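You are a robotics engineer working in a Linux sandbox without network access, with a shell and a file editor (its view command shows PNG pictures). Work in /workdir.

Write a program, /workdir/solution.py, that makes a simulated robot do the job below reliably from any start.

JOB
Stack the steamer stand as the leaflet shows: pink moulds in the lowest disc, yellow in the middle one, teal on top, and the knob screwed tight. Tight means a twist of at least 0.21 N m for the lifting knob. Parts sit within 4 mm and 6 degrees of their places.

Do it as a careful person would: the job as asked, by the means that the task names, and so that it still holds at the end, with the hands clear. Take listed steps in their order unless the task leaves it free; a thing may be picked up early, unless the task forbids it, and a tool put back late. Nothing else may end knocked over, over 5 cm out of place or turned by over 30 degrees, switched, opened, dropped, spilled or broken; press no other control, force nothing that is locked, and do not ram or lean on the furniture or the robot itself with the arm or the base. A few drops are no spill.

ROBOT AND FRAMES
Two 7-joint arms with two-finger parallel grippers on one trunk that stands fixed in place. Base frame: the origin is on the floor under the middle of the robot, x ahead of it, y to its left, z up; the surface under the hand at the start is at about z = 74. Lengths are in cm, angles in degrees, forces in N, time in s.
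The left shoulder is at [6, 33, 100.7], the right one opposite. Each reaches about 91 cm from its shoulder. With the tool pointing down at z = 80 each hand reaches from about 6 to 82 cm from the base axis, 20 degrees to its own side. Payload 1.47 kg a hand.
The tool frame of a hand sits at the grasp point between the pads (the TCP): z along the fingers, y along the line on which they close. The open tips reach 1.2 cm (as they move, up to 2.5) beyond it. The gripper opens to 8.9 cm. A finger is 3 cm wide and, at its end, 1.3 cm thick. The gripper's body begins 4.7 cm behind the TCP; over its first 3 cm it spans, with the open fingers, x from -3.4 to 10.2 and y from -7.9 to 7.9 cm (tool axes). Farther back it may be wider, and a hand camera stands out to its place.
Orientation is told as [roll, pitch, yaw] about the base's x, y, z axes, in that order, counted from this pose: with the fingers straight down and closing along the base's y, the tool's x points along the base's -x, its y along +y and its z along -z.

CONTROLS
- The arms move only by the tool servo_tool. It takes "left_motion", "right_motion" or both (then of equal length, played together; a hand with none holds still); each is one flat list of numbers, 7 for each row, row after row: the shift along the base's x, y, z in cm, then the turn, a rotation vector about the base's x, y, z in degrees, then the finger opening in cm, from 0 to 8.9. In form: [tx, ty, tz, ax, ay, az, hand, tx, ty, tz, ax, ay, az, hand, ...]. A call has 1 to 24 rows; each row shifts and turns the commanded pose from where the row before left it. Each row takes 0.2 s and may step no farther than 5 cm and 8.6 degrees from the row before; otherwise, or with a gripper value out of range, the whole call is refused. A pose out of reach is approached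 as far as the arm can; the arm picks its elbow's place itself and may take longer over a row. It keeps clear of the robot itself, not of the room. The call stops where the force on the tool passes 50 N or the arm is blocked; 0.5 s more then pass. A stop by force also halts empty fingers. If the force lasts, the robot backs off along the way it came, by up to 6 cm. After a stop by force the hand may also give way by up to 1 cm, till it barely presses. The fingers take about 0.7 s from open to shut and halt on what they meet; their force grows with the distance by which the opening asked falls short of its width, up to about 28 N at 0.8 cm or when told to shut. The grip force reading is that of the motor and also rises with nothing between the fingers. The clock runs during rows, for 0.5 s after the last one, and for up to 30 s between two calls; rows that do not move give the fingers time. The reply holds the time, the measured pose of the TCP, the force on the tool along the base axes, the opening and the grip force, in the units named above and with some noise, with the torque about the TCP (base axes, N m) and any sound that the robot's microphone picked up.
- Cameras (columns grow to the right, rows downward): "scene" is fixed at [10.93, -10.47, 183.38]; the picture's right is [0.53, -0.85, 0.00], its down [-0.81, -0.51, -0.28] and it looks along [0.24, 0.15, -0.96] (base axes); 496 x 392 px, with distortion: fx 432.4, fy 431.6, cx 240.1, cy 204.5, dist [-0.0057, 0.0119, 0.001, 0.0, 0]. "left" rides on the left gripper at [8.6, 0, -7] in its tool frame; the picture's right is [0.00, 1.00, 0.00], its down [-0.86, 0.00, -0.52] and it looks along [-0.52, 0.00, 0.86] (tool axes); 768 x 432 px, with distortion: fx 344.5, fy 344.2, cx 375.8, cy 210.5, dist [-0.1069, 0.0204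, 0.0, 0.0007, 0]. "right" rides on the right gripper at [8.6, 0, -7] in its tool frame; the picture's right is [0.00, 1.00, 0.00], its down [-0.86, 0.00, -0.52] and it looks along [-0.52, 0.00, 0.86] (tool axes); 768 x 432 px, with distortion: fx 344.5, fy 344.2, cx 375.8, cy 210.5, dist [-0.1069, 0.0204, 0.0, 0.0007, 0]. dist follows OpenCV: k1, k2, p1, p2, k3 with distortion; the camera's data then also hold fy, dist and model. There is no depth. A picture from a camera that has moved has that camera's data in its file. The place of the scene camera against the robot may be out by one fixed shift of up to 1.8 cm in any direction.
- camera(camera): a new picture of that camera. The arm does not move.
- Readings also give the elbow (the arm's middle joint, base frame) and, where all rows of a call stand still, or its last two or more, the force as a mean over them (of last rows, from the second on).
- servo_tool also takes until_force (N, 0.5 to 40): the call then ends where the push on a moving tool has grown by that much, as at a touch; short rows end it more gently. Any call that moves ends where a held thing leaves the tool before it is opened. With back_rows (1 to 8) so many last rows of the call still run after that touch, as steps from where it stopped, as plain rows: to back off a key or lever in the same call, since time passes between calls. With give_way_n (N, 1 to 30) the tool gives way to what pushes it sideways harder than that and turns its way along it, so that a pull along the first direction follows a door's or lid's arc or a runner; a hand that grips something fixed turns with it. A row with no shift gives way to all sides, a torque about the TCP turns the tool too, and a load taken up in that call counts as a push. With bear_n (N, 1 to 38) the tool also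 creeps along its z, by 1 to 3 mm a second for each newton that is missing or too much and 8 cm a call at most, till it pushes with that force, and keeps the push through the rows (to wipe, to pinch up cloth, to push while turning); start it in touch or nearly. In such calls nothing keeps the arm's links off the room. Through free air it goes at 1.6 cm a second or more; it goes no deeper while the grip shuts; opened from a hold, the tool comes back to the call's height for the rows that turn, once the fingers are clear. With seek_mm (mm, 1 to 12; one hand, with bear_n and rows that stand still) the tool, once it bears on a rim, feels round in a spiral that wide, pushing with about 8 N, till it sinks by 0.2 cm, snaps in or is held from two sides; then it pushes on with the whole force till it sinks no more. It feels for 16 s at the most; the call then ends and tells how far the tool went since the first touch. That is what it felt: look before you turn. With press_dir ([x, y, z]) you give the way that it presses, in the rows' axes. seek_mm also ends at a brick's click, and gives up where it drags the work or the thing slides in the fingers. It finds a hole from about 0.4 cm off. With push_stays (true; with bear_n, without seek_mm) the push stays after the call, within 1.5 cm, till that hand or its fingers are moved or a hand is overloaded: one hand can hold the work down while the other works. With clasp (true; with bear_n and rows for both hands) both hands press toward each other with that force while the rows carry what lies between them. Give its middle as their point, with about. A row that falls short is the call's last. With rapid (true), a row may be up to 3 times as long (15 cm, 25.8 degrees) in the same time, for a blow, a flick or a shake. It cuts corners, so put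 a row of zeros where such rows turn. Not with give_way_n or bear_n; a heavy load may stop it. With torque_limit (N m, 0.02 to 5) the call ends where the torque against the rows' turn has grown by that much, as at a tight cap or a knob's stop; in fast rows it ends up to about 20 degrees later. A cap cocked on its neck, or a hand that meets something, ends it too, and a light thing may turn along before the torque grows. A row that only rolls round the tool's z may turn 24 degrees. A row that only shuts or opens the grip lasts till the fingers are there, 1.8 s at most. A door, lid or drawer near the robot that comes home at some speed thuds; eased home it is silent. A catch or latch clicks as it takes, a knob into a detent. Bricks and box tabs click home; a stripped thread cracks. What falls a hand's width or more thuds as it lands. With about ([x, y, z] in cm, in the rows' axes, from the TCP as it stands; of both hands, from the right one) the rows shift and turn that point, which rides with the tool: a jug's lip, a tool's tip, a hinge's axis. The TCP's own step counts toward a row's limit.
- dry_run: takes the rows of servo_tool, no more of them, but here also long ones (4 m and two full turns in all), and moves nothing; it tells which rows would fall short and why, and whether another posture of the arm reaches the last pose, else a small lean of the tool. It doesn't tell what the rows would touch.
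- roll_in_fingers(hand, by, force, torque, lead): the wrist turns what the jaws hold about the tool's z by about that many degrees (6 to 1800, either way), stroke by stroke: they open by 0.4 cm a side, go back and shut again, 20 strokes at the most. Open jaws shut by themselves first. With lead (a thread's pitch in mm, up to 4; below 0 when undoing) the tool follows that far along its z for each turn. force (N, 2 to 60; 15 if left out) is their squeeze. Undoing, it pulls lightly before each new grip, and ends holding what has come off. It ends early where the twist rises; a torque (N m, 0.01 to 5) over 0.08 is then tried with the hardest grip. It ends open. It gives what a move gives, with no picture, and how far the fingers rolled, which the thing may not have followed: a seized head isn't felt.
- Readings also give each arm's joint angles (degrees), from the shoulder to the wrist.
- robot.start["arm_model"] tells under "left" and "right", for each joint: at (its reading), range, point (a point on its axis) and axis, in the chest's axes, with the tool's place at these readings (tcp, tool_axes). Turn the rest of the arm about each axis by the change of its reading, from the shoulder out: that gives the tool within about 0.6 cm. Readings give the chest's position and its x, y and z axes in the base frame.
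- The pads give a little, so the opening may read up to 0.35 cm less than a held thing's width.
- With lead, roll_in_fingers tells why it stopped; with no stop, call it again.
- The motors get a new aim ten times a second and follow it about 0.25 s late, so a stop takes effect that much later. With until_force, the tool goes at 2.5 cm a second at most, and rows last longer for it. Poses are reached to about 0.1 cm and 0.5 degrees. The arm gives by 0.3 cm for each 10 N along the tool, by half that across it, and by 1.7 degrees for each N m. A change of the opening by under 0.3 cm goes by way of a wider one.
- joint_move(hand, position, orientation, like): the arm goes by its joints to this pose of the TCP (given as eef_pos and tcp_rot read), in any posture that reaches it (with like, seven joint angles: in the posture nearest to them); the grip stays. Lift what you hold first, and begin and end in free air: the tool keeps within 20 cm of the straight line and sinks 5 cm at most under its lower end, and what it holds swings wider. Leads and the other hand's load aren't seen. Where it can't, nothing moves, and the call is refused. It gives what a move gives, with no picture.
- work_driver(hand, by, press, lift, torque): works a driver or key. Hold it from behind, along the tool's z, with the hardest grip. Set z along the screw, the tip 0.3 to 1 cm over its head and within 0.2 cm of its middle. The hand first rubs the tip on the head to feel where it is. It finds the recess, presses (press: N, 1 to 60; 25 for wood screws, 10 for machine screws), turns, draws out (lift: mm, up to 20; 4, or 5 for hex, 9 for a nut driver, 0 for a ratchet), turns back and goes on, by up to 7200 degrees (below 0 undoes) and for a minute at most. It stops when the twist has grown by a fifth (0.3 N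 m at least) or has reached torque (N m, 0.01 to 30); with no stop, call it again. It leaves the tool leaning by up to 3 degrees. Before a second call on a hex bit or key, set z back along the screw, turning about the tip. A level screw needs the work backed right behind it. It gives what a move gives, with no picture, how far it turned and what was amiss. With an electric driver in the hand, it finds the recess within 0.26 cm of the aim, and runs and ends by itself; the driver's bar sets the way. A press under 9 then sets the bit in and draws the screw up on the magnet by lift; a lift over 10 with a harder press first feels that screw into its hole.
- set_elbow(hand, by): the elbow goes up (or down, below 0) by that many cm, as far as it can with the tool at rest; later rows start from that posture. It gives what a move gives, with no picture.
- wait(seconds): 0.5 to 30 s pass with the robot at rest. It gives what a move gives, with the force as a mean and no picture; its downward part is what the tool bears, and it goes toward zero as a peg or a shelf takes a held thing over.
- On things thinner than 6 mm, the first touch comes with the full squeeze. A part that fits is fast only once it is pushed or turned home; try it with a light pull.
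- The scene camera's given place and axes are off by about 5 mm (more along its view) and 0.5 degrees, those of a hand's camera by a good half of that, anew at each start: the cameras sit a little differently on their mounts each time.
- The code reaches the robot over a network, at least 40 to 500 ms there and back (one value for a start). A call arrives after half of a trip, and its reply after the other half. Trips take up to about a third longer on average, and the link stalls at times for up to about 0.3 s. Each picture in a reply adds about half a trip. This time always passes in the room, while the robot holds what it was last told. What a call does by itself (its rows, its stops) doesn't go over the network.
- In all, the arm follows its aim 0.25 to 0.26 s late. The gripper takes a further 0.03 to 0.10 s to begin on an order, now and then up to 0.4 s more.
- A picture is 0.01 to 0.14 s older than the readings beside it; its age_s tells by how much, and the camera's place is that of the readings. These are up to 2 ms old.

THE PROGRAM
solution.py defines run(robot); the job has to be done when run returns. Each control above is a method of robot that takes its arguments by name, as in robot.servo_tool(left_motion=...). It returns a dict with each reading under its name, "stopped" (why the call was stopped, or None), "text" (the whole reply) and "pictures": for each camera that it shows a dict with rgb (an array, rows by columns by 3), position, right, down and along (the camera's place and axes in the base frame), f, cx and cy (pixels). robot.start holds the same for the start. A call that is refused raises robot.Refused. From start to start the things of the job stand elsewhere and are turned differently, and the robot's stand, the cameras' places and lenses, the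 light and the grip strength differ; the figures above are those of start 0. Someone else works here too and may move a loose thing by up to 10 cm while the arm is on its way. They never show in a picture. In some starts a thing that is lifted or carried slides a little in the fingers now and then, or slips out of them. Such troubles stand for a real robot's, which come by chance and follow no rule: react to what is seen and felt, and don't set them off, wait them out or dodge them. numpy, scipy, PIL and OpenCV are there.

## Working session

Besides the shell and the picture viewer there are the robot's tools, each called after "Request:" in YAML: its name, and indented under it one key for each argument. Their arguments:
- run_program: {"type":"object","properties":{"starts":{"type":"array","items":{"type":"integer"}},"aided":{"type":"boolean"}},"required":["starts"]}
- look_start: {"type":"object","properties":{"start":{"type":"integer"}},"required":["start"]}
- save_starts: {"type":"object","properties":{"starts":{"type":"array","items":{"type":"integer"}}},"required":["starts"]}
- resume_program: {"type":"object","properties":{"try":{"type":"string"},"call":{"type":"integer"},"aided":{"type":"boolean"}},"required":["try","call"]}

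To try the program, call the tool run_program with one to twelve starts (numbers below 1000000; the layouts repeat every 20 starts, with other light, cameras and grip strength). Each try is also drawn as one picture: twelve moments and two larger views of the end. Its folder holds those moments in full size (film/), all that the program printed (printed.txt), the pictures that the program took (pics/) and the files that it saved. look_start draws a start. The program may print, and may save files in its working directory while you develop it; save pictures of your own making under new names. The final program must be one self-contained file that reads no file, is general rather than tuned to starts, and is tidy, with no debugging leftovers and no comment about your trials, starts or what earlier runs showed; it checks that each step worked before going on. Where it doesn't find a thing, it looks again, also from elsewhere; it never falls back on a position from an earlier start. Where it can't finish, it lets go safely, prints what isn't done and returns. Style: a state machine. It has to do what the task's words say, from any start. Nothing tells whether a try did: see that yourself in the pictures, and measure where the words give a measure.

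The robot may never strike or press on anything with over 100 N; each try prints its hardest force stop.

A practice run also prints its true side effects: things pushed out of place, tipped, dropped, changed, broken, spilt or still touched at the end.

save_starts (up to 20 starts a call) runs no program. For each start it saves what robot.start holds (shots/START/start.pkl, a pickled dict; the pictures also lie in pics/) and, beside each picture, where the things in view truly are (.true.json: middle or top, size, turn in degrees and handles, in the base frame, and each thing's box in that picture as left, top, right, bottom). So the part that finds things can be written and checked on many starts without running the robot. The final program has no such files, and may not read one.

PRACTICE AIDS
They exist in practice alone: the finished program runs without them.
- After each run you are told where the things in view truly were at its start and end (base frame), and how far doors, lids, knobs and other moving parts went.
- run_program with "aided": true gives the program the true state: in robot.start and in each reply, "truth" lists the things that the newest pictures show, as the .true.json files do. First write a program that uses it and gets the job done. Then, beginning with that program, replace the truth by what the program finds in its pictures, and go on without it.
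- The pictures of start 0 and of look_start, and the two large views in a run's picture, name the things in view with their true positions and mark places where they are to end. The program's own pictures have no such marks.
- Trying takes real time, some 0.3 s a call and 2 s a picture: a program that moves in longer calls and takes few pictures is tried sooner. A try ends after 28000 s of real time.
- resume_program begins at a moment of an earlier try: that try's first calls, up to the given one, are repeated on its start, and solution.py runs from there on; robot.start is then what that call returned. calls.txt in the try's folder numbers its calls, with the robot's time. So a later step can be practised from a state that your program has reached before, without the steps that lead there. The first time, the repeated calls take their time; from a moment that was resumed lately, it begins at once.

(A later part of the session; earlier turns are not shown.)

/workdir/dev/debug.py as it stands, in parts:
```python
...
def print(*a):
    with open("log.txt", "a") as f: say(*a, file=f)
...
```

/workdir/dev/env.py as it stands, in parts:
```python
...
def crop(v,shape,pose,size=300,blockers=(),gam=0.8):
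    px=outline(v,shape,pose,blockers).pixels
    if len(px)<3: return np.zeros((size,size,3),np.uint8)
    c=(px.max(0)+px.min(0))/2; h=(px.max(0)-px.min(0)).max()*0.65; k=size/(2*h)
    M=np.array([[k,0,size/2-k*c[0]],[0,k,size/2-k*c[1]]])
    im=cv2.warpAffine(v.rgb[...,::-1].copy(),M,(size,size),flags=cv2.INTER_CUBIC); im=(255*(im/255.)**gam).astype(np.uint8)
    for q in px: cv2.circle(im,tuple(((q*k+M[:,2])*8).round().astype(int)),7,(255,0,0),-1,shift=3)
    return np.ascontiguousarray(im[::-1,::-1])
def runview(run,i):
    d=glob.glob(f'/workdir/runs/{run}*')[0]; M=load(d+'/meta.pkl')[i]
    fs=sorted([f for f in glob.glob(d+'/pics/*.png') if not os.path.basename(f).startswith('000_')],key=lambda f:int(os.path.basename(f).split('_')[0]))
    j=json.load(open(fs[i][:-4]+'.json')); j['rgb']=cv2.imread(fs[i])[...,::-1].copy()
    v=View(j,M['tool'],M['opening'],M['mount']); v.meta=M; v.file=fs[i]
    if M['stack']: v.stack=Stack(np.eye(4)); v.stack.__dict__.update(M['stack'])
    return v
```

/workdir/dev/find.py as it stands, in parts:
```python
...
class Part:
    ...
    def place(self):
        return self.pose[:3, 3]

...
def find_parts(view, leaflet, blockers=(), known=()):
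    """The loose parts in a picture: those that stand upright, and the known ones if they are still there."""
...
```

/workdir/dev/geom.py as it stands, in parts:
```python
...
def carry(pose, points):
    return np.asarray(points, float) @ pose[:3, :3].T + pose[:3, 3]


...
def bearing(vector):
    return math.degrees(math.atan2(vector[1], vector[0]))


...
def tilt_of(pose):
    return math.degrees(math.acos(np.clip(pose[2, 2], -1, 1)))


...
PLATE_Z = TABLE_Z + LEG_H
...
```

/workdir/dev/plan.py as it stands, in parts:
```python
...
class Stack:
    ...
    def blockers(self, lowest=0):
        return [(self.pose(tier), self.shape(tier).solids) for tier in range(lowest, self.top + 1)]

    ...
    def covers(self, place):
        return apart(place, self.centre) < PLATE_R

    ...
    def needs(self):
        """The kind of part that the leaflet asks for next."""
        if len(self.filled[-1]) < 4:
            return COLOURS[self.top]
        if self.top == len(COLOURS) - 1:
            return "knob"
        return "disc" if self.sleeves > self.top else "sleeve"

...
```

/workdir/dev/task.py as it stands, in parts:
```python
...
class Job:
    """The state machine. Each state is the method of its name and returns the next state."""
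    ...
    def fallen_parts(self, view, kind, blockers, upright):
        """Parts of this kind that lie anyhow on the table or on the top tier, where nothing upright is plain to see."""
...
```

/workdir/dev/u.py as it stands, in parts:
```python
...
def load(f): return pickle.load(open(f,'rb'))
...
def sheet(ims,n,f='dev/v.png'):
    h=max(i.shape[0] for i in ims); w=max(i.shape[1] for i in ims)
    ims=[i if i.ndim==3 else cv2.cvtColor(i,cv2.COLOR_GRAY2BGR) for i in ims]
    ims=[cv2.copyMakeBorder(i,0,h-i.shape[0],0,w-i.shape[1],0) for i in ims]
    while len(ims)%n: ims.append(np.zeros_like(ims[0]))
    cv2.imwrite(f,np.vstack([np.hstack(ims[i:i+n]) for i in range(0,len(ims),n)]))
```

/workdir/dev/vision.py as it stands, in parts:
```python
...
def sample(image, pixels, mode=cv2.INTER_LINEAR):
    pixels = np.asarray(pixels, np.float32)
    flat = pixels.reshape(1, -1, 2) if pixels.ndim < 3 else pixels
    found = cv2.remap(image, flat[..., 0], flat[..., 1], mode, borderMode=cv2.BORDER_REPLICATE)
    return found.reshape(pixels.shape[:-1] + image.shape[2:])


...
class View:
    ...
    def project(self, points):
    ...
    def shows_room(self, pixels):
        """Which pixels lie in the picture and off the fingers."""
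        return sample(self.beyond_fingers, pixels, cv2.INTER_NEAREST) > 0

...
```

```bash
cd /workdir; sed -n 301,600p dev/task.py; cat dev/debug.py
```

```text
            print(f"No good grip on the {part.kind} part; trying again.")
            arm.failed_aims.append(aim)
            arm.set_fingers(width + PLAY)
            arm.move(backed(arm.aim, HOVER))
            return State.PLAN
        arm.held, self.target = in_hand(part, arm.measured()), self.errand.target
        self.parts.remove(part)
        if tilt_of(part.pose) < 1 and not self.stack.covers(part.place):
            self.flats.append((part.place, part.radius))
        arm.move(arm.aim + 3.5 * RAISE, row_shift=1.5)
        return State.CARRY

    # ------------------------------------------------------------ carrying and putting down

    def held_blockers(self, view):
        held = self.arm.held
        return [held.moved(view.tool).blocker] if held else []

    def see_held(self, view):
        fit = fit_held(view, self.arm.held)
        if fit.quality > 0.45:
            self.arm.held.pose = np.linalg.inv(view.tool) @ fit.pose

    def goal_for(self, target, bound):
        """The best aim for putting the held part on the target."""
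        arm, held = self.arm, self.arm.held
        if held.kind == "knob" and target.on_stack and (np.abs(held.pose[:2, 3]).max() > 0.4 or held.pose[2, 2] > -0.997):
            return NO_CHOICE
        if held.kind == "disc" and target.on_stack:
            turned = bearing((tool_pose(holding_aim(held.pose, target.place, 0)) @ held.pose)[:3, 0])
            target = target._replace(yaws=[self.stack.proper_turn(self.stack.top + 1) - turned + 90 * k for k in range(4)])
        obstacles = self.obstacles(rod=target.hole is not None or not target.on_stack)
        return best_place(arm, held, target, obstacles, arm.aim[5], bound)

    def choose_goal(self):
        """Keep to the target if the held part can be put there; else take another hole or a free spot."""
        kind = self.arm.held.kind
        if self.target.on_stack:
            groups = [[self.stack.target(self.target.hole)], self.stack.targets()]
        else:
            groups = [[self.target] * (self.room_at(self.target.place, kind) > 0.4)]
        for targets in [*groups, self.free_spots(kind)]:
            best = NO_CHOICE
            for target in targets:
                if (choice := self.goal_for(target, best.cost)) is not NO_CHOICE:
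                    best, self.target, self.goal = choice, target, choice.aim
            if best is not NO_CHOICE:
                return True
        return False

    def carry(self):
        arm = self.arm
        if not arm.holds():
            return State.LOST
        if not self.choose_goal():
            return State.GIVE_UP
        above = raised_to(self.goal, TRAVEL_Z)
        if arm.held.kind == "disc":
            beside = [above + np.r_[17.0 * heading(above[5] + side), 0, 0, 0] for side in (-90, 90)]
            above = min(beside, key=lambda aim: arm.stretch(aim) + 3 * max(abs(arm.winding(aim)) - 150, 0)
                        + 10 * max(3 - clearance(aim, arm.opening, self.obstacles(), arm.held), 0))
        if self.go(arm, above) and arm.holds():
            return State.AIM
        arm.failed_aims += [self.goal] * arm.holds()
        return State.CARRY

    def aim(self):
        """See the part in the fingers and its place in one picture."""
        arm, before = self.arm, self.goal
        view = arm.look()
        self.see_held(view)
        if not self.target.on_stack:
            self.note_parts(view, self.held_blockers(view))
        elif not self.stack.locate(view, self.held_blockers(view)):
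            return State.FIND_STAND
        if not self.choose_goal() or apart(self.goal, before) > 2.5 or abs(self.goal[5] - before[5]) > 20:
            return State.CARRY
        return State.SET_DOWN if not self.target.on_stack else State.THREAD if self.target.hole is None else State.SEAT

    def with_foot_at(self, z):
        """The goal, raised so that the held part's foot is at this height."""
        return raised_to(self.goal, self.goal[2] + z - carry(tool_pose(self.goal), self.arm.held.place)[2])

    def close_in(self, hover):
        """Come down to an aim over the goal, look again and correct the goal."""
        arm, before = self.arm, self.goal
        if not (arm.move(raised_to(self.goal, arm.aim[2])) and arm.move(hover, row_shift=3.0)):
            return False
        self.see_held(view := arm.look())
        if arm.held.kind != "disc" and self.target.on_stack and not self.stack.locate(view, self.held_blockers(view)):
            return False
        if not self.choose_goal() or apart(self.goal, before) > 1.5 or np.abs(self.goal - before)[3:].max() > 10:
            return False
        return arm.move(np.r_[self.goal[:2], arm.aim[2], self.goal[3:]])

    def back_off(self, why):
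        print(f"The {self.arm.held.kind} part {why}; lifting it and trying again.")
        self.arm.failed_aims.append(self.goal)
        self.arm.move(raised_to(self.arm.aim, TRAVEL_Z), row_shift=2.0)
        return State.CARRY

    def height_left(self):
        return self.arm.measured()[2] - self.goal[2]

    def swing(self, angle):
        """Turn the hand about the rod, and with it the top disc."""
        arm, centre = self.arm, np.r_[self.stack.centre, 0.0]
        arm.move(np.r_[centre + turn(angle * UP) @ (arm.aim[:3] - centre), arm.aim[3:5], arm.aim[5] + angle])
        self.stack.turns[-1] += angle

    def seat(self):
        """Lower a mould into its hole."""
        if not self.close_in(self.goal + 3.2 * RAISE):
            return self.back_off("is not over its hole")
        self.arm.glide(self.goal + 0.08 * RAISE, 0.9, 4.0, 0.3)
        if self.height_left() > 0.45 or not self.arm.holds():
            return self.back_off("did not go into its hole")
        if abs(self.stack.misturn(self.stack.top)) > 1.5:
            self.swing(-np.clip(self.stack.misturn(self.stack.top), -8, 8))
        return State.RELEASE

    def foot_on_rod(self):
        """How low a part's foot is once nothing but its seat can stop it."""
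        return ROD_TOP - (KNOB_ENTRY if self.arm.held.kind == "knob" else THREAD_H + 0.6)

    def thread(self):
        """Lower a sleeve, a disc or the knob onto the end of the rod."""
        if not self.close_in(self.with_foot_at(ROD_TOP + 1.9)):
            return self.back_off("is not over the rod")
        self.arm.glide(self.with_foot_at(ROD_TOP - THREAD_H - 0.8), 0.6, 4.0, 0.15)
        if self.arm.held.kind == "knob":
            self.arm.bear(4.0)
        return State.FEEL_WAY

    def feel_way(self):
        """Where the part bears on the rod's end or on the step under the thread, feel for the way on."""
        arm = self.arm
        for seek_mm in (0, 3, 0, 3, 0, 5, 0):
            if not arm.holds():
                return State.LOST
            self.see_held(view := arm.look())
            if carry(view.tool, arm.held.place)[2] < self.foot_on_rod():
                break
            arm.bear(5.0, seek_mm)
        else:
            return self.back_off("did not go onto the rod")
        if arm.held.kind != "knob" and self.height_left() > 0.2:
            arm.glide(np.r_[arm.aim[:2], self.goal[2] + 0.08, arm.aim[3:]], 2.2, 10.0, 0.4)
        return State.RELEASE

    def set_down(self):
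        """Stand the part on a free spot, to be picked up anew."""
        if not self.close_in(self.goal + 2.0 * RAISE):
            return self.back_off("is not over a free spot")
        self.arm.glide(self.goal - 0.6 * RAISE, 1.0, 3.0, 0.15)
        return State.RELEASE

    def release(self):
        arm = self.arm
        held, arm.held = arm.held, None
        self.part = held.moved(tool_pose(arm.measured()))
        arm.set_fingers(width_of(held) + PLAY)
        arm.move(arm.aim + 2 * RAISE, row_shift=1.0)
        if self.target.on_stack:
            arm.move(raised_to(arm.aim, max(arm.aim[2] + 4.5, ROD_TOP + 3.5)))
            return State.CHECK
        if self.part.tilt < HOLDS[held.kind].safe_tilt:
            self.part = Part(held.kind, pose_at(self.target.place, turn(bearing(self.part.pose[:3, 0]) * UP)))
        self.parts.append(self.part)
        return State.PLAN

    def see_placed(self, view):
        """The part that was just let go, as the picture shows it at its place or askew near it."""
        part, stack = self.part, self.stack
        pose = pose_at((*part.place[:2], self.target.place[2]), turn(bearing(part.pose[:3, 0]) * UP))
        shape = plate_shape(rod=ROD_TOP - pose[2, 3]) if part.kind == "disc" else part.shape
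        blockers, yaws = ([], SMALL_TURNS) if part.kind == "disc" else (stack.blockers(stack.top), (0,))
        fits = [fit_near(view, shape, pose, LOOSE, blockers, 0.4, yaws, (0.0, 0.35, 0.7))]
        if fits[0].quality < 0.6 and self.target.hole is None:
            fits += [fit_near(view, shape, pose_at(z * UP) @ pose, LOOSE, blockers, 0.4, yaws, (-0.3, 0.0, 0.3))
                     for z in np.arange(1.0, ROD_TOP - pose[2, 3], 0.9)]
        elif fits[0].quality < 0.6:
            fits += [fit_near(view, shape, nudged(pose, np.r_[UP, lean * heading(way)]), LOOSE, blockers, 1.6, yaws, (-0.5, 0.0, 0.5))
                     for lean in (8, 20, 32) for way in range(0, 360, 45)]
        fit = max(fits, key=quality_of)
        return Part(part.kind, fit.pose, fit.quality) if fit.quality > 0.5 else None

    def check(self):
        """See that the part sits in its place; if it doesn't seem to, look from other sides as well."""
        arm, kind, askew = self.arm, self.part.kind, []
        for winding in (None, -100, 100):
            if winding is not None and not self.go(arm, self.lookout(arm, self.target.place, winding)):
                continue
            part = self.see_placed(view := arm.look())
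            if part is None:
                continue
            above = part.place[2] - self.target.place[2]
            if abs(above) > (1.2 if kind == "knob" else 0.5) or tilt_of(part.pose) > 6:
                askew.append(part)
                continue
            self.part = part
            if kind == "knob":
                return State.CLEAR if self.tight and above < 0.4 else State.SCREW
            self.stack.add(part, self.target.hole)
            print(f"Placed: {kind}.")
            self.searched, self.patience, arm.failed_aims = 0, PATIENCE, []
            return State.TURN_DISC if self.stack.locate(view) else State.FIND_STAND
        print(f"The {kind} part does not sit in its place.")
        self.parts += sorted(askew, key=quality_of)[-1:]
        return State.PLAN

    def turn_disc(self):
        """If the top disc is out of line, turn it by the part that was just put on."""
        arm, stack, hold = self.arm, self.stack, HOLDS[self.part.kind]
        limit = 2.5 if len(stack.filled[-1]) == 4 else 5.0
        if self.part.kind == "sleeve" or abs(stack.misturn(stack.top)) < limit:
            return State.PLAN
        above, place = arm.aim, stack.target(self.target.hole).place
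        if self.target.hole is None:
            place = stack.pose(stack.top)[:3, 3]
        yaw = arm.aim[5] if self.target.hole is None else arm.aim[5] + wrap(bearing(place[:2] - stack.centre) - arm.aim[5], 180)
        aim = holding_aim(nominal_grip(self.part.kind, self.errand.lean), place, yaw) + 0.1 * RAISE
        if arm.move(raised_to(aim, above[2]), aim + 4 * RAISE) and arm.glide(aim, 1.4, 4.0, 0.35):
            arm.set_fingers(hold.width - SQUEEZE)
            self.swing(-np.clip(stack.misturn(stack.top), -10, 10))
            arm.set_fingers(hold.width + PLAY)
        arm.move(raised_to(arm.aim, above[2]), row_shift=2.0)
        return State.TURN_DISC if stack.locate(arm.look()) else State.FIND_STAND

    def lost(self):
        """The part has left the fingers: see where it has landed."""
        arm = self.arm
        print(f"The {arm.held.kind} part has slipped out; looking for it.")
        if self.target.on_stack and apart(carry(tool_pose(arm.aim), arm.held.place), self.target.place) < 1.5:
            return State.RELEASE
        arm.held = None
        arm.move(raised_to(arm.aim, TRAVEL_Z))
        arm.set_fingers(WIDE_OPEN)
        self.note_parts(arm.look())
        return State.PLAN

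    # ------------------------------------------------------------ finishing

    def screw(self):
        """Centre the hand on the knob and roll the knob in the fingers till it is tight."""
        arm, above = self.arm, self.arm.aim
        aim = holding_aim(nominal_grip("knob", 0), self.part.place, arm.aim_at(self.part.place, 0)[5])
        self.tight = False
        if arm.move(raised_to(aim, above[2])) and arm.glide(aim, 1.4, 4.0, 0.35):
            for _ in range(4):
                why = arm.roll(1800, KNOB_TORQUE, KNOB_PITCH_MM)
                if why:
                    self.tight = "rose to the torque" in why
                    break
        arm.set_fingers(HOLDS["knob"].width + PLAY)
        arm.move(raised_to(arm.aim, above[2]), row_shift=1.5)
        return State.CHECK

    def give_up(self):
        """Put down what is in the hand, on a free spot if there is one, and tell what is left to do."""
        print(f"Not done: stopped at the {self.stack.needs() + ' part' if self.stack else 'stand'}.")
        arm = self.arm
        if arm.held:
            self.target = Target(np.r_[self.stack.centre, TABLE_Z], ANY_YAW, None, False)
            if self.choose_goal():
                self.go(arm, self.goal + 2.0 * RAISE)
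            lowest = arm.held.moved(tool_pose(arm.aim)).hull()[:, 2].min()
            arm.glide(arm.aim + (TABLE_Z - 0.5 - lowest) * RAISE, 3.0, 4.0, 0.3)
            self.release()
        return State.CLEAR

    def clear(self):
        for arm in self.arms:
            self.park(arm)
        return State.END


def run(robot):
    Job(robot).run()


# ---- debug only
import pickle, time
np.set_printoptions(precision=2, suppress=True, linewidth=200)
_META = []
import builtins
say = builtins.print
def print(*a):
    with open("log.txt", "a") as f: say(*a, file=f)
_JOB = [None]
def _t(): return max(a.reply["time"] for a in _JOB[0].arms)
def _wrap_state(name):
    f = getattr(Job, name)
    def g(self):
        _JOB[0] = self; c = time.process_time(); n = len(_META)
        print(f"[{_t():.0f}] {name.upper()}")
        r = f(self)
        if name == "plan" and self.errand and self.errand.arm and r is State.APPROACH:
            e = self.errand; print("   errand", e.arm.name, e.part.kind, e.part.place, "lean", e.lean, "cost %.1f" % e.cost, "hole", e.target.hole, e.target.place, "w %.0f" % e.arm.winding(e.pick.aim), "cpu %.1f" % (time.process_time() - c))
        if name == "calibrate": print("   mounts", [a.mount for a in self.arms], [(p.kind, p.place[:2].round(0).tolist()) for p in self.parts], None if self.leaflet is None else self.leaflet[:2, 3])
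        if name in ("check", "grasp"):
            p = self.part; print("   part", p.kind, p.place, "tilt %.1f" % tilt_of(p.pose), "q %.2f" % p.quality, "misturn %.1f" % self.stack.misturn(self.stack.top), "open", self.arm.read("opening"), self.arm.read("gripper_force"))
        if name in ("seat", "thread", "set_down", "feel_way"):
            a = self.arm; e = a.measured() - self.goal; print("   left", e, "F", a.read("force"), "j", a.read("joint angles").round(0), "w %.0f" % a.winding(a.aim))
        if r in (State.PLAN, State.SCREW):
            keep = {k: v for k, v in self.__dict__.items() if k in ("parts", "leaflet")}
            keep = {k: [(p.kind, p.pose, p.quality, p.fallen) for p in v] if isinstance(v, list) else v for k, v in keep.items()}
            keep.update(flats=self.flats, stack=self.stack and dict(self.stack.__dict__), mounts=[a.mount for a in self.arms], aims=[a.aim for a in self.arms], time=_t())
            pickle.dump(keep, open("model_%04d.pkl" % _t(), "wb"))
        return r
    setattr(Job, name, g)
for _s in State:
    if _s is not State.END: _wrap_state(_s.name.lower())
_look = Arm.look
def _look2(self):
    v = _look(self); j = _JOB[0]
    _META.append(dict(hand=self.name, tool=v.tool, opening=v.opening, mount=self.mount.copy(), time=_t(), held=self.held and (self.held.kind, self.held.pose.copy()),
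                      stack=j.stack and pickle.loads(pickle.dumps(j.stack.__dict__)), leaflet=j.leaflet))
    pickle.dump(_META, open("meta.pkl", "wb")); print("   pic", len(_META) - 1)
    return v
Arm.look = _look2
_play = Arm.play
def _play2(self, aims, **o):
    ok = _play(self, aims, **o); r = self.reply
    extra = [l for l in r["text"].split("\n") if not l.startswith(("left_", "right_", "chest", "time", "truth", "left joints", "right joints")) and l.strip()]
    if not ok or any("sound" in l or "heard" in l for l in extra): print("   !", self.name, self.measured(), "->", aims[-1], "F", self.read("force"), "o", self.read("opening"), "j", self.read("joint angles").round(0), " | ".join(extra)[:260])
    return ok
Arm.play = _play2
_glide = Arm.glide
def _glide2(self, goal, *a):
    errs = []; feel = self.feel
    def f(*b):
        ok = feel(*b); errs.append(((self.measured() - goal)[:3] * 100).round().astype(int).tolist()); return ok
    self.feel = f; ok = _glide(self, goal, *a); del self.feel
    print("   glide", ok, *errs); return ok
Arm.glide = _glide2
_elbow = Arm.raise_elbow
def _elbow2(self, *a):
    r = self.reply; e = self.read("elbow"); _elbow(self, *a)
    if r is not self.reply: print("   elbow", self.name, e, "->", self.read("elbow"), self.read("joint angles").round(0))
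Arm.raise_elbow = _elbow2
_travel = Arm.travel
def _travel2(self, goal, obs):
    ok = _travel(self, goal, obs)
    if not ok: print("   travel failed", self.name, self.aim, goal)
    return ok
Arm.travel = _travel2
_unwind = Arm.unwind
def _unwind2(self, goal, obs):
    j = self.read("joint angles").round(0); t = _t(); _unwind(self, goal, obs)
    print("   unwind", self.name, j, "->", self.read("joint angles").round(0), self.aim, "%.0f s" % (_t() - t))
Arm.unwind = _unwind2
_bear = Arm.bear
def _bear2(self, *a):
    p = self.measured(); _bear(self, *a); print("   bear", a, self.measured() - p, self.reply["text"].split("first touch:")[1:])
Arm.bear = _bear2
_locate = Stack.locate
def _locate2(self, view, blockers=()):
    ok = _locate(self, view, blockers); f = refine(view, self.shape(self.top), self.pose(self.top), LOOSE, blockers)
    print("   stack", ok, self.centre, np.array(self.turns), "q %.2f sh %.2f" % (f.quality, f.share), "dz %.2f tilt %.1f" % (f.pose[2, 3] - self.pose(self.top)[2, 3], tilt_of(f.pose))); return ok
Stack.locate = _locate2
_fit_held = fit_held
def fit_held(view, part):
    f = _fit_held(view, part); p = np.linalg.inv(view.tool) @ f.pose
    print("   held q %.2f" % f.quality, p[:3, 3], "d", p[:3, 3] - part.pose[:3, 3], "swing %.1f" % math.degrees(math.asin(p[0, 2]) - math.asin(part.pose[0, 2]))); return f
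_fit_mount = fit_mount
def fit_mount(s, shape):
    r = _fit_mount(s, shape); print("   mount", len(s), r[0], "misfit %.2f" % r[1]); return r
_run = run
def run(robot):
    roll = robot.roll_in_fingers
    class R:
        def __getattr__(self, k): return getattr(robot, k)
        def roll_in_fingers(self, **k):
            r = roll(**k); print("   roll", " | ".join(l for l in r["text"].split("\n") if not l.startswith(("chest", "truth", "left_" if k["hand"] == "right" else "right_")))); return r
    _run(R())
```

```bash
cd /workdir; cat dev/env.py dev/t3.py dev/mkres.py dev/x3.py dev/u.py dev/show.sh dev/dig.py; ls runs; ls runs/016_start45 | head -30
```

```text
import os,sys
from u import *
for f in ['head','geom','vision','find','motion','plan','task']:
    if os.path.exists(f'/workdir/dev/{f}.py'): exec(compile(open(f'/workdir/dev/{f}.py').read(),f+'.py','exec'))
np.set_printoptions(precision=2,suppress=True,linewidth=170)
_C=pose_at([8.6,0,-7],np.array([[0,1,0],[-0.8564,0,-0.5162],[-0.5162,0,0.8564]]).T)
def mk(p,opening=8.9,mount=np.zeros(6)):
    if isinstance(p,str): p=load(p)
    cam=pose_at(p['position'],np.array([p['right'],p['down'],p['along']]).T)
    return View(p,p.get('tool',cam@np.linalg.inv(_C)),p.get('opening',opening),p.get('mount',mount))
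def draw(v,shape,pose,im=None,k=1,col=(0,255,0),blockers=()):
    if im is None: im=zoom(v.rgb[...,::-1].copy(),k)
    for q in outline(v,shape,pose,blockers).pixels:
        cv2.circle(im,tuple((((q+.5)*k-.5)*8).round().astype(int)),6,col,-1,shift=3)
    return im
def crop(v,shape,pose,size=300,blockers=(),gam=0.8):
    px=outline(v,shape,pose,blockers).pixels
    if len(px)<3: return np.zeros((size,size,3),np.uint8)
    c=(px.max(0)+px.min(0))/2; h=(px.max(0)-px.min(0)).max()*0.65; k=size/(2*h)
    M=np.array([[k,0,size/2-k*c[0]],[0,k,size/2-k*c[1]]])
    im=cv2.warpAffine(v.rgb[...,::-1].copy(),M,(size,size),flags=cv2.INTER_CUBIC); im=(255*(im/255.)**gam).astype(np.uint8)
    for q in px: cv2.circle(im,tuple(((q*k+M[:,2])*8).round().astype(int)),7,(255,0,0),-1,shift=3)
    return np.ascontiguousarray(im[::-1,::-1])
def runview(run,i):
    d=glob.glob(f'/workdir/runs/{run}*')[0]; M=load(d+'/meta.pkl')[i]
    fs=sorted([f for f in glob.glob(d+'/pics/*.png') if not os.path.basename(f).startswith('000_')],key=lambda f:int(os.path.basename(f).split('_')[0]))
    j=json.load(open(fs[i][:-4]+'.json')); j['rgb']=cv2.imread(fs[i])[...,::-1].copy()
    v=View(j,M['tool'],M['opening'],M['mount']); v.meta=M; v.file=fs[i]
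    if M['stack']: v.stack=Stack(np.eye(4)); v.stack.__dict__.update(M['stack'])
    return v
from env import *
CASES=[('016_start45',(63.9,-44.9,76.6),164,'pink',-79),('016_start50',(46.1,43.4,77.0),500,'yellow',90)]
def views():
  for run,p,t0,kind,way in CASES:
    M=load(glob.glob(f'/workdir/runs/{run}*')[0]+'/meta.pkl'); n=0
    for i,m in enumerate(M):
        if m is None or m['time']<t0 or apart(m['tool'][:3,3],p)>35: continue
        v=runview(run,i)
        if v.sees(np.array([p])).all() and n<15:
            n+=1; yield i,v,np.array(p),kind,way
if __name__=='__main__':
    V=[]
    for i,v,p,kind,way in views():
        pose=pose_at(p,turn(88*heading(way+90)))@pose_at(-1.6*UP)
        f=fit_near(v,FALLEN_MOULD,pose,RESTING,[],0.6); V.append((v,f.pose))
    def q(arcs,walls=()):
        return np.mean([refine(v,Shape(arcs,list(walls),FALLEN_MOULD.solids),p,np.full(6,1e-3)).quality for v,p in V])
    for z0,rs,zs in ((0,(1.5,1.6,1.7,1.8),(-0.1,0,0.1)),(1,(1.8,1.9,2.0,2.1),(1.1,1.2,1.3)),(1,(2.45,2.5,2.55,2.6),(1.1,1.2,1.3)),(3,(2.5,2.56,2.62,2.68),(3.1,3.2,3.3))):
        for z in zs: print(z,*['%.2f:%.2f'%(r,q([Arc(r,z,ROUND)]*2)) for r in rs])
        print()
# usage: python3 dev/mkres.py model.pkl experiment.py   -> solution.py (debug build + resume harness)
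import sys,subprocess,pickle,base64
subprocess.run(['/workdir/dev/build.sh','debug'])
m=pickle.load(open(sys.argv[1],'rb'))
s0=pickle.load(open('/workdir/shots/0/start.pkl','rb'))
m['arm_model']=s0['arm_model']
import numpy as np
def plain(o):
    if isinstance(o,np.ndarray): return 'np.array(%r)'%o.tolist()
    if isinstance(o,dict): return '{'+','.join('%r:%s'%(k,plain(v)) for k,v in o.items())+'}'
    if isinstance(o,list): return '['+','.join(map(plain,o))+']'
    if isinstance(o,tuple): return '('+''.join(plain(x)+',' for x in o)+')'
    if isinstance(o,np.generic): return repr(o.item())
    return repr(o)
s=open('/workdir/solution.py').read()+'\n_M='+plain(m)+'''
def _resume(robot):
    class R:
        def __getattr__(self, k): return getattr(robot, k)
        def roll_in_fingers(self, **k):
            r = robot.roll_in_fingers(**k); print("   roll", " | ".join(l for l in r["text"].split("\\n") if not l.startswith(("chest", "truth", "left_" if k["hand"] == "right" else "right_")))); return r
    r = R(); st = dict(robot.wait(seconds=0.5)); st["arm_model"] = _M["arm_model"]
    st["pictures"] = {n: robot.camera(camera=n)["pictures"][n] for n in ("left", "right")}
    _META.extend([None, None])
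    r.start = st; j = Job(r); _JOB[0] = j; j.uncalibrated = []
    j.parts = [Part(*p) for p in _M["parts"]]; j.flats = _M["flats"]; j.leaflet = _M["leaflet"]
    j.stack = Stack(np.eye(4)); j.stack.__dict__.update(_M["stack"])
    for a, m in zip(j.arms, _M["mounts"]): a.mount = m; a.opening = min(float(a.read("opening")), 8.9)
    return j
'''+open(sys.argv[2]).read()
open('/workdir/solution.py','w').write(s)
def run(robot):
    j = _resume(robot); T = []
    def tip(kind, near, pitch, height):
        part = min((p for p in j.parts if p.kind == kind and not p.fallen), key=lambda p: apart(p.place, near))
        arm = j.arms[int(part.place[1] < 0)]
        lean = 0 if apart(part.place, arm.shoulder) > 55 else -20
        pick = best_pick(arm, part, lean, j.obstacles(part), arm.aim_at(part.place, 0)[5]).aim
        j.errand = Errand(0, arm, part, lean, Target(part.place, ANY_YAW, None, False), pick)
        if j.approach() is not State.GRASP or j.grasp() is not State.CARRY: return say("no", kind)
        spot = np.r_[near[2:], TABLE_Z + height + 2]
        up = arm.aim_at(np.r_[spot[:2], TRAVEL_Z], 0)
        j.go(arm, up); up = up.copy(); up[4] = pitch; arm.move(up); low = up.copy(); low[2] = spot[2]; arm.move(low)
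        arm.held = None; arm.set_fingers(8.9); arm.move(up); up[4] = 0; arm.move(up)
        t = robot.camera(camera=arm.name)["truth"]; _META.append(None)
        j.parts.append(Part(kind, pose_at((*spot[:2], TABLE_Z))))
        say(kind, spot, arm.read("joint angles"))
        T.append((kind, spot))
    tip("knob", (0, 0, 62, -34), 78, 4)
    tip("sleeve", (74, -42, 58, -40), 78, 4)
    tip("sleeve", (39, 12, 62, 47), 60, 3)
    tip("teal", (49.6, 29, 50, 29), 85, 16)
    tip("yellow", (50.7, -28, 51, -27), 60, 5)
    tip("pink", (50, 37.6, 50, 38), 85, 14)
    for arm, places in ((j.arms[0], [(48, 32), (58, 44)]), (j.arms[1], [(52, -28), (60, -38)])):
        for place in places:
            for w, z in ((-130, 95), (-45, 86), (45, 86), (130, 88)):
                a = arm.aim_at((*place, z), w)
                if j.go(arm, a): arm.look()
        j.park(arm)
    say([(k, np.round(v, 1).tolist() if k == "middle" else v) for t in robot.camera(camera="scene")["truth"] for k, v in t.items() if k in ("name", "middle")])
import cv2,numpy as np,pickle,glob,json
def load(f): return pickle.load(open(f,'rb'))
def bgr(p): return np.ascontiguousarray(p['rgb'][...,::-1])
def zoom(im,k): return cv2.resize(im,None,fx=k,fy=k,interpolation=cv2.INTER_CUBIC)
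def sheet(ims,n,f='dev/v.png'):
    h=max(i.shape[0] for i in ims); w=max(i.shape[1] for i in ims)
    ims=[i if i.ndim==3 else cv2.cvtColor(i,cv2.COLOR_GRAY2BGR) for i in ims]
    ims=[cv2.copyMakeBorder(i,0,h-i.shape[0],0,w-i.shape[1],0) for i in ims]
    while len(ims)%n: ims.append(np.zeros_like(ims[0]))
    cv2.imwrite(f,np.vstack([np.hstack(ims[i:i+n]) for i in range(0,len(ims),n)]))
show () { f=$(ls runs/$1*/log.txt runs/$1*/printed.txt 2>/dev/null | head -1); awk -v a=$2 -v b=$3 '/^\[[0-9]+\]/{t=substr($1,2)+0} t>=a&&t<=b' $f | grep -v "^   pic" | sed 's/  */ /g; s/ j \[.*the force on the tool changed.*/ TOUCH/' | cut -c1-${4:-150}; }
import sys,re,glob,numpy as np
for pat in sys.argv[1:]:
  for d in sorted(glob.glob('runs/'+pat+'*')):
    L=open(d+'/log.txt' if __import__('os').path.exists(d+'/log.txt') else d+'/printed.txt').read().split('\n'); t='0'; st=''; out=[]; n=0; hq=[];sq=[];mis=[];el=0; kind=''
    for l in L:
        m=re.match(r'\[(\d+)\] (\w+)',l)
        if m:
            t,st=m.groups()
            if st in('SEARCH','LOST','GIVE_UP','SET_DOWN') or (st=='FIND_STAND' and n): out.append(f'{t} {st}')
            continue
        if l.startswith('Placed'): n+=1
        elif l.startswith('   errand'):
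            kind=l.split()[2]; lean=int(re.search(r'lean (\S+)',l)[1]); c=float(re.search(r'cost (\S+)',l)[1])
            if c>9 or abs(lean)>10: out.append(f'{t}'+l[9:60]+' c%.0f'%c)
        elif l.startswith('   held'):
            q=float(l.split()[2]); hq.append(q); dd=np.array(re.search(r' d \[(.*?)\]',l)[1].split(),float); sw=float(l.split()[-1])
            if np.linalg.norm(dd)>0.35 or abs(sw)>2 or q<0.55: out.append(f'{t} {st} {kind} slid {dd} {sw} q{q}')
        elif l.startswith('   stack'):
            q=float(re.search(r' q (\S+)',l)[1]); sq.append(q)
            if 'False' in l or q<0.55: out.append(f'{t} {st} {kind}'+l[2:110])
        elif l.startswith('   part') and st=='CHECK': mis.append(float(re.search(r'misturn (\S+)',l)[1]))
        elif l.startswith('   elbow'): el+=1
        elif l.startswith('   !'):
            if st=='FEEL_WAY' and 'first touch' in l: out.append(f'{t} seek {kind} '+l.split('first touch:')[1][:24])
            elif 'as much as was asked' not in l or st not in('SEAT','THREAD','SET_DOWN') or 'sound' in l: out.append(f'{t} {st} {kind} '+re.sub(r'\s+',' ',l)[:330])
        elif l.startswith('   roll'): out.append('roll '+' '.join(re.findall(r'eef_pos: (\[.*?\])',l)+re.findall(r'rolled: (\S+)',l)+re.findall(r'stopped: (.*)',l)))
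        elif l.startswith(('   travel','   unwind')): out.append(f'{t} {st} '+re.sub(r'\s+',' ',l))
        elif l and not l.startswith('   '): out.append(f'{t} {l[:110]}')
    print('==',d[5:],'placed',n,'t',t,'heldq %.2f stackq %.2f'%(min(hq or [0]),min(sq or [0])),'misturn',max(map(abs,mis or [0])),'elbow',el)
    lim=int(__import__('os').environ.get('N',14))
    for o in (out if len(out)<=lim else out[:lim-3]+['...']+out[-3:]): print('  ',o)
002_start0
003_start0
004_start0
005_start21
005_start22
005_start26
005_start30
006_start20
006_start23
006_start25
006_start27
006_start28
006_start29
006_start31
006_start32
006_start34
006_start35
006_start36
006_start39
007_start39
008_start0
009_start0
010_start0
011_start0
012_start0
013_start41
013_start44
013_start46
013_start47
014_start47
015_start41
016_start42
016_start43
016_start45
016_start48
016_start49
016_start50
016_start51
016_start52
017_start49
018_start49
019_start49
020_start49
021_start43
calls.txt
film
film.png
log.txt
meta.pkl
model_0062.pkl
model_0137.pkl
model_0166.pkl
model_0219.pkl
model_0263.pkl
model_0268.pkl
model_0280.pkl
model_0289.pkl
model_0295.pkl
model_0303.pkl
model_0313.pkl
model_0319.pkl
model_0331.pkl
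model_0342.pkl
model_0347.pkl
model_0355.pkl
model_0361.pkl
model_0368.pkl
model_0382.pkl
model_0395.pkl
model_0401.pkl
model_0407.pkl
model_0414.pkl
model_0423.pkl
model_0432.pkl
```

```bash
cd /workdir/dev; cat > t6.py <<'EOF'
from env import *
import time
def job_for(v):
    j=Job.__new__(Job); j.stack=v.stack; j.leaflet=v.meta['leaflet']; j.parts=[]; return j
rng=np.random.default_rng(0)
out=[];ims=[]
for run in sys.argv[1:]:
    M=load(glob.glob(f'/workdir/runs/{run}*')[0]+'/meta.pkl'); n=0; T=0
    idx=[i for i,m in enumerate(M) if m and m['stack'] and m['leaflet'] is not None and not m['held'] and np.any(m['mount'])]
    for i in idx[::max(len(idx)//8,1)]:
        v=runview(run,i); j=job_for(v); bl=v.stack.blockers()
        t=time.process_time(); up=[p for p in find_parts(v,j.leaflet,bl) if not (j.stack.covers(p.place) and p.place[2]<PLATE_Z-.5)]; t1=time.process_time()-t
        ts=[]
        for kind in ('pink','yellow','teal','sleeve','knob','disc'):
            t=time.process_time(); F=j.fallen_parts(v,kind,bl,up); ts.append(time.process_time()-t)
            for p in F:
                print(run,i,'t%.0f'%v.meta['time'],'needs',j.stack.needs(),'FOUND',p.kind,p.middle,'tilt %.0f q %.2f'%(tilt_of(p.pose),p.quality),p.fallen,'d %.0f'%np.linalg.norm(p.place-v.eye))
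                ims.append(crop(v,p.shape,p.pose,160))
        out.append([t1]+ts)
print(np.mean(out,0),np.max(out,0),len(out))
if ims: sheet(ims[:48],8,'v.png')
EOF
timeout 560 python3 t6.py 016_start43 016_start52 2>&1 | tail -50
```

```text
016_start43 13 t109 needs pink FOUND sleeve [30.53 39.63 75.84] tilt 90 q 0.56 True d 28
016_start43 13 t109 needs pink FOUND sleeve [31.94 27.11 75.8 ] tilt 91 q 0.64 True d 36
016_start43 21 t227 needs pink FOUND sleeve [ 31.64 -18.92  76.08] tilt 91 q 0.63 True d 23
016_start43 29 t328 needs sleeve FOUND sleeve [29.69  1.12 75.86] tilt 89 q 0.59 True d 26
016_start43 41 t457 needs yellow FOUND sleeve [29.26 19.39 75.8 ] tilt 91 q 0.64 True d 25
016_start43 41 t457 needs yellow FOUND sleeve [33.99 12.   75.84] tilt 91 q 0.65 True d 24
016_start43 49 t557 needs yellow FOUND sleeve [ 30.2  -28.53  75.93] tilt 91 q 0.59 True d 27
016_start43 70 t774 needs teal FOUND sleeve [27.79 -0.21 75.75] tilt 91 q 0.53 True d 25
016_start43 78 t871 needs teal FOUND sleeve [29.51 24.88 75.87] tilt 89 q 0.59 True d 25
016_start52 13 t98 needs pink FOUND sleeve [ 29.42 -35.86  75.79] tilt 90 q 0.54 True d 27
016_start52 21 t185 needs pink FOUND knob [36.63 24.53 75.69] tilt 71 q 0.71 True d 26
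016_start52 29 t271 needs sleeve FOUND sleeve [29.86  8.63 75.81] tilt 90 q 0.57 True d 28
016_start52 29 t271 needs sleeve FOUND sleeve [50.91  1.79 80.02] tilt 88 q 0.53 True d 13
016_start52 50 t463 needs yellow FOUND sleeve [ 29.53 -38.27  75.59] tilt 98 q 0.52 True d 26
016_start52 69 t650 needs teal FOUND sleeve [ 27.5  -16.44  75.84] tilt 89 q 0.55 True d 23
016_start52 77 t732 needs teal FOUND sleeve [27.63 19.07 75.7 ] tilt 91 q 0.65 True d 24
016_start52 77 t732 needs teal FOUND sleeve [29.08  8.86 75.83] tilt 91 q 0.69 True d 25
[3.67 0.09 0.6  0.46 3.03 4.95 1.45] [4.88 1.23 2.6  1.57 4.56 6.79 1.9 ] 18
```

View /workdir/dev/v.png

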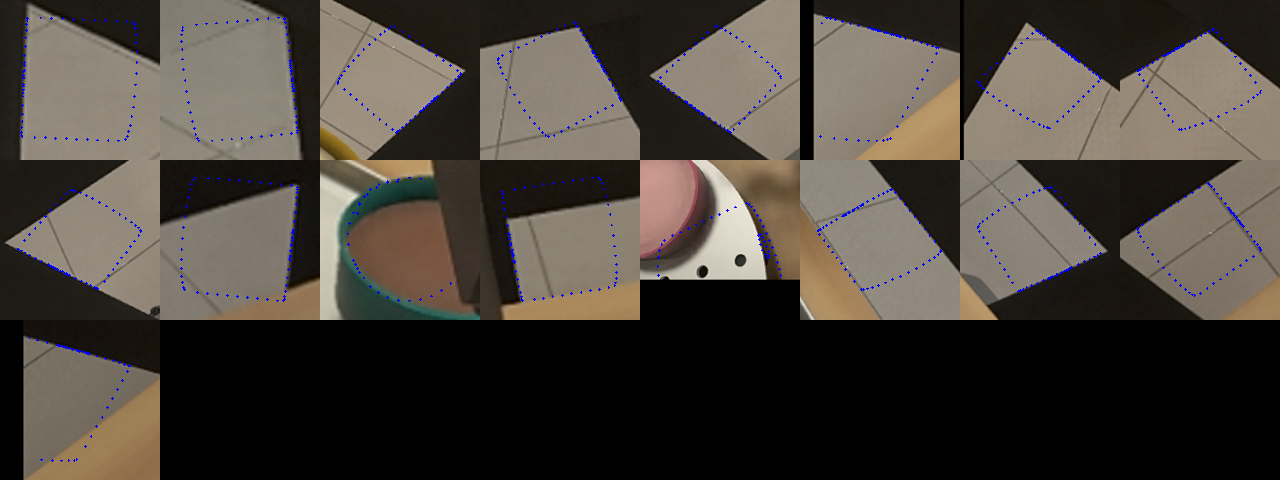

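```bash
cd /workdir/dev; cat > t7.py <<'EOF'
from env import *
# top-down mosaics of the table in the leaflet's frame
ims=[]
for run in ['013_start41','013_start44','013_start46','013_start47','016_start42','016_start43','016_start45','016_start48','016_start49','016_start50','016_start51','016_start52']:
    d=glob.glob(f'/workdir/runs/{run}*')[0]; M=load(d+'/meta.pkl'); L=[m for m in M if m and m['leaflet'] is not None][-1]; leaf=L['leaflet']
    j=json.load(open(d+'/pics/000_scene.json')); j['rgb']=cv2.imread(d+'/pics/000_scene.png')[...,::-1].copy()
    acc=0;w=1e-9
    y,x=np.meshgrid(np.arange(75,-75,-.5),np.arange(25,-55,-.5)); P=carry(leaf,np.dstack([x,y,0*x]))
    for i in range(4):
        v=runview(run,i); px=v.project(P); ww=v.shows_room(px)/((P-v.eye)**2).sum(-1)**2*1e6; acc=acc+ww[...,None]*sample(v.rgb,px); w=w+ww
    im=(acc/w[...,None]).astype(np.uint8)[...,::-1].copy()
    cv2.line(im,(0,130),(300,130),(0,0,255),1); cv2.line(im,(40,0),(40,160),(0,0,255),1); cv2.line(im,(260,0),(260,160),(0,0,255),1)
    ims.append(im); print(run,leaf[:2,3],round(bearing(leaf[:3,0]),1),end=' | ')
sheet(ims,4,'v.png')
EOF
python3 t7.py
```

```text
013_start41 [75.4  6.7] 0.0 | 013_start44 [75.6 11.9] -2.1 | 013_start46 [80.7 -3.7] 0.0 | 013_start47 [70.3 -4.4] 0.9 | 016_start42 [75.6  7. ] -1.2 | 016_start43 [74.6  6.9] -1.8 | 016_start45 [80.1  6. ] -0.9 | 016_start48 [70.1  1. ] 0.0 | 016_start49 [80.1 11.3] 0.0 | 016_start50 [70.3  2.4] -0.3 | 016_start51 [75.7 -2.6] 1.2 | 016_start52 [ 70.6 -11.3] 1.2 | 
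```

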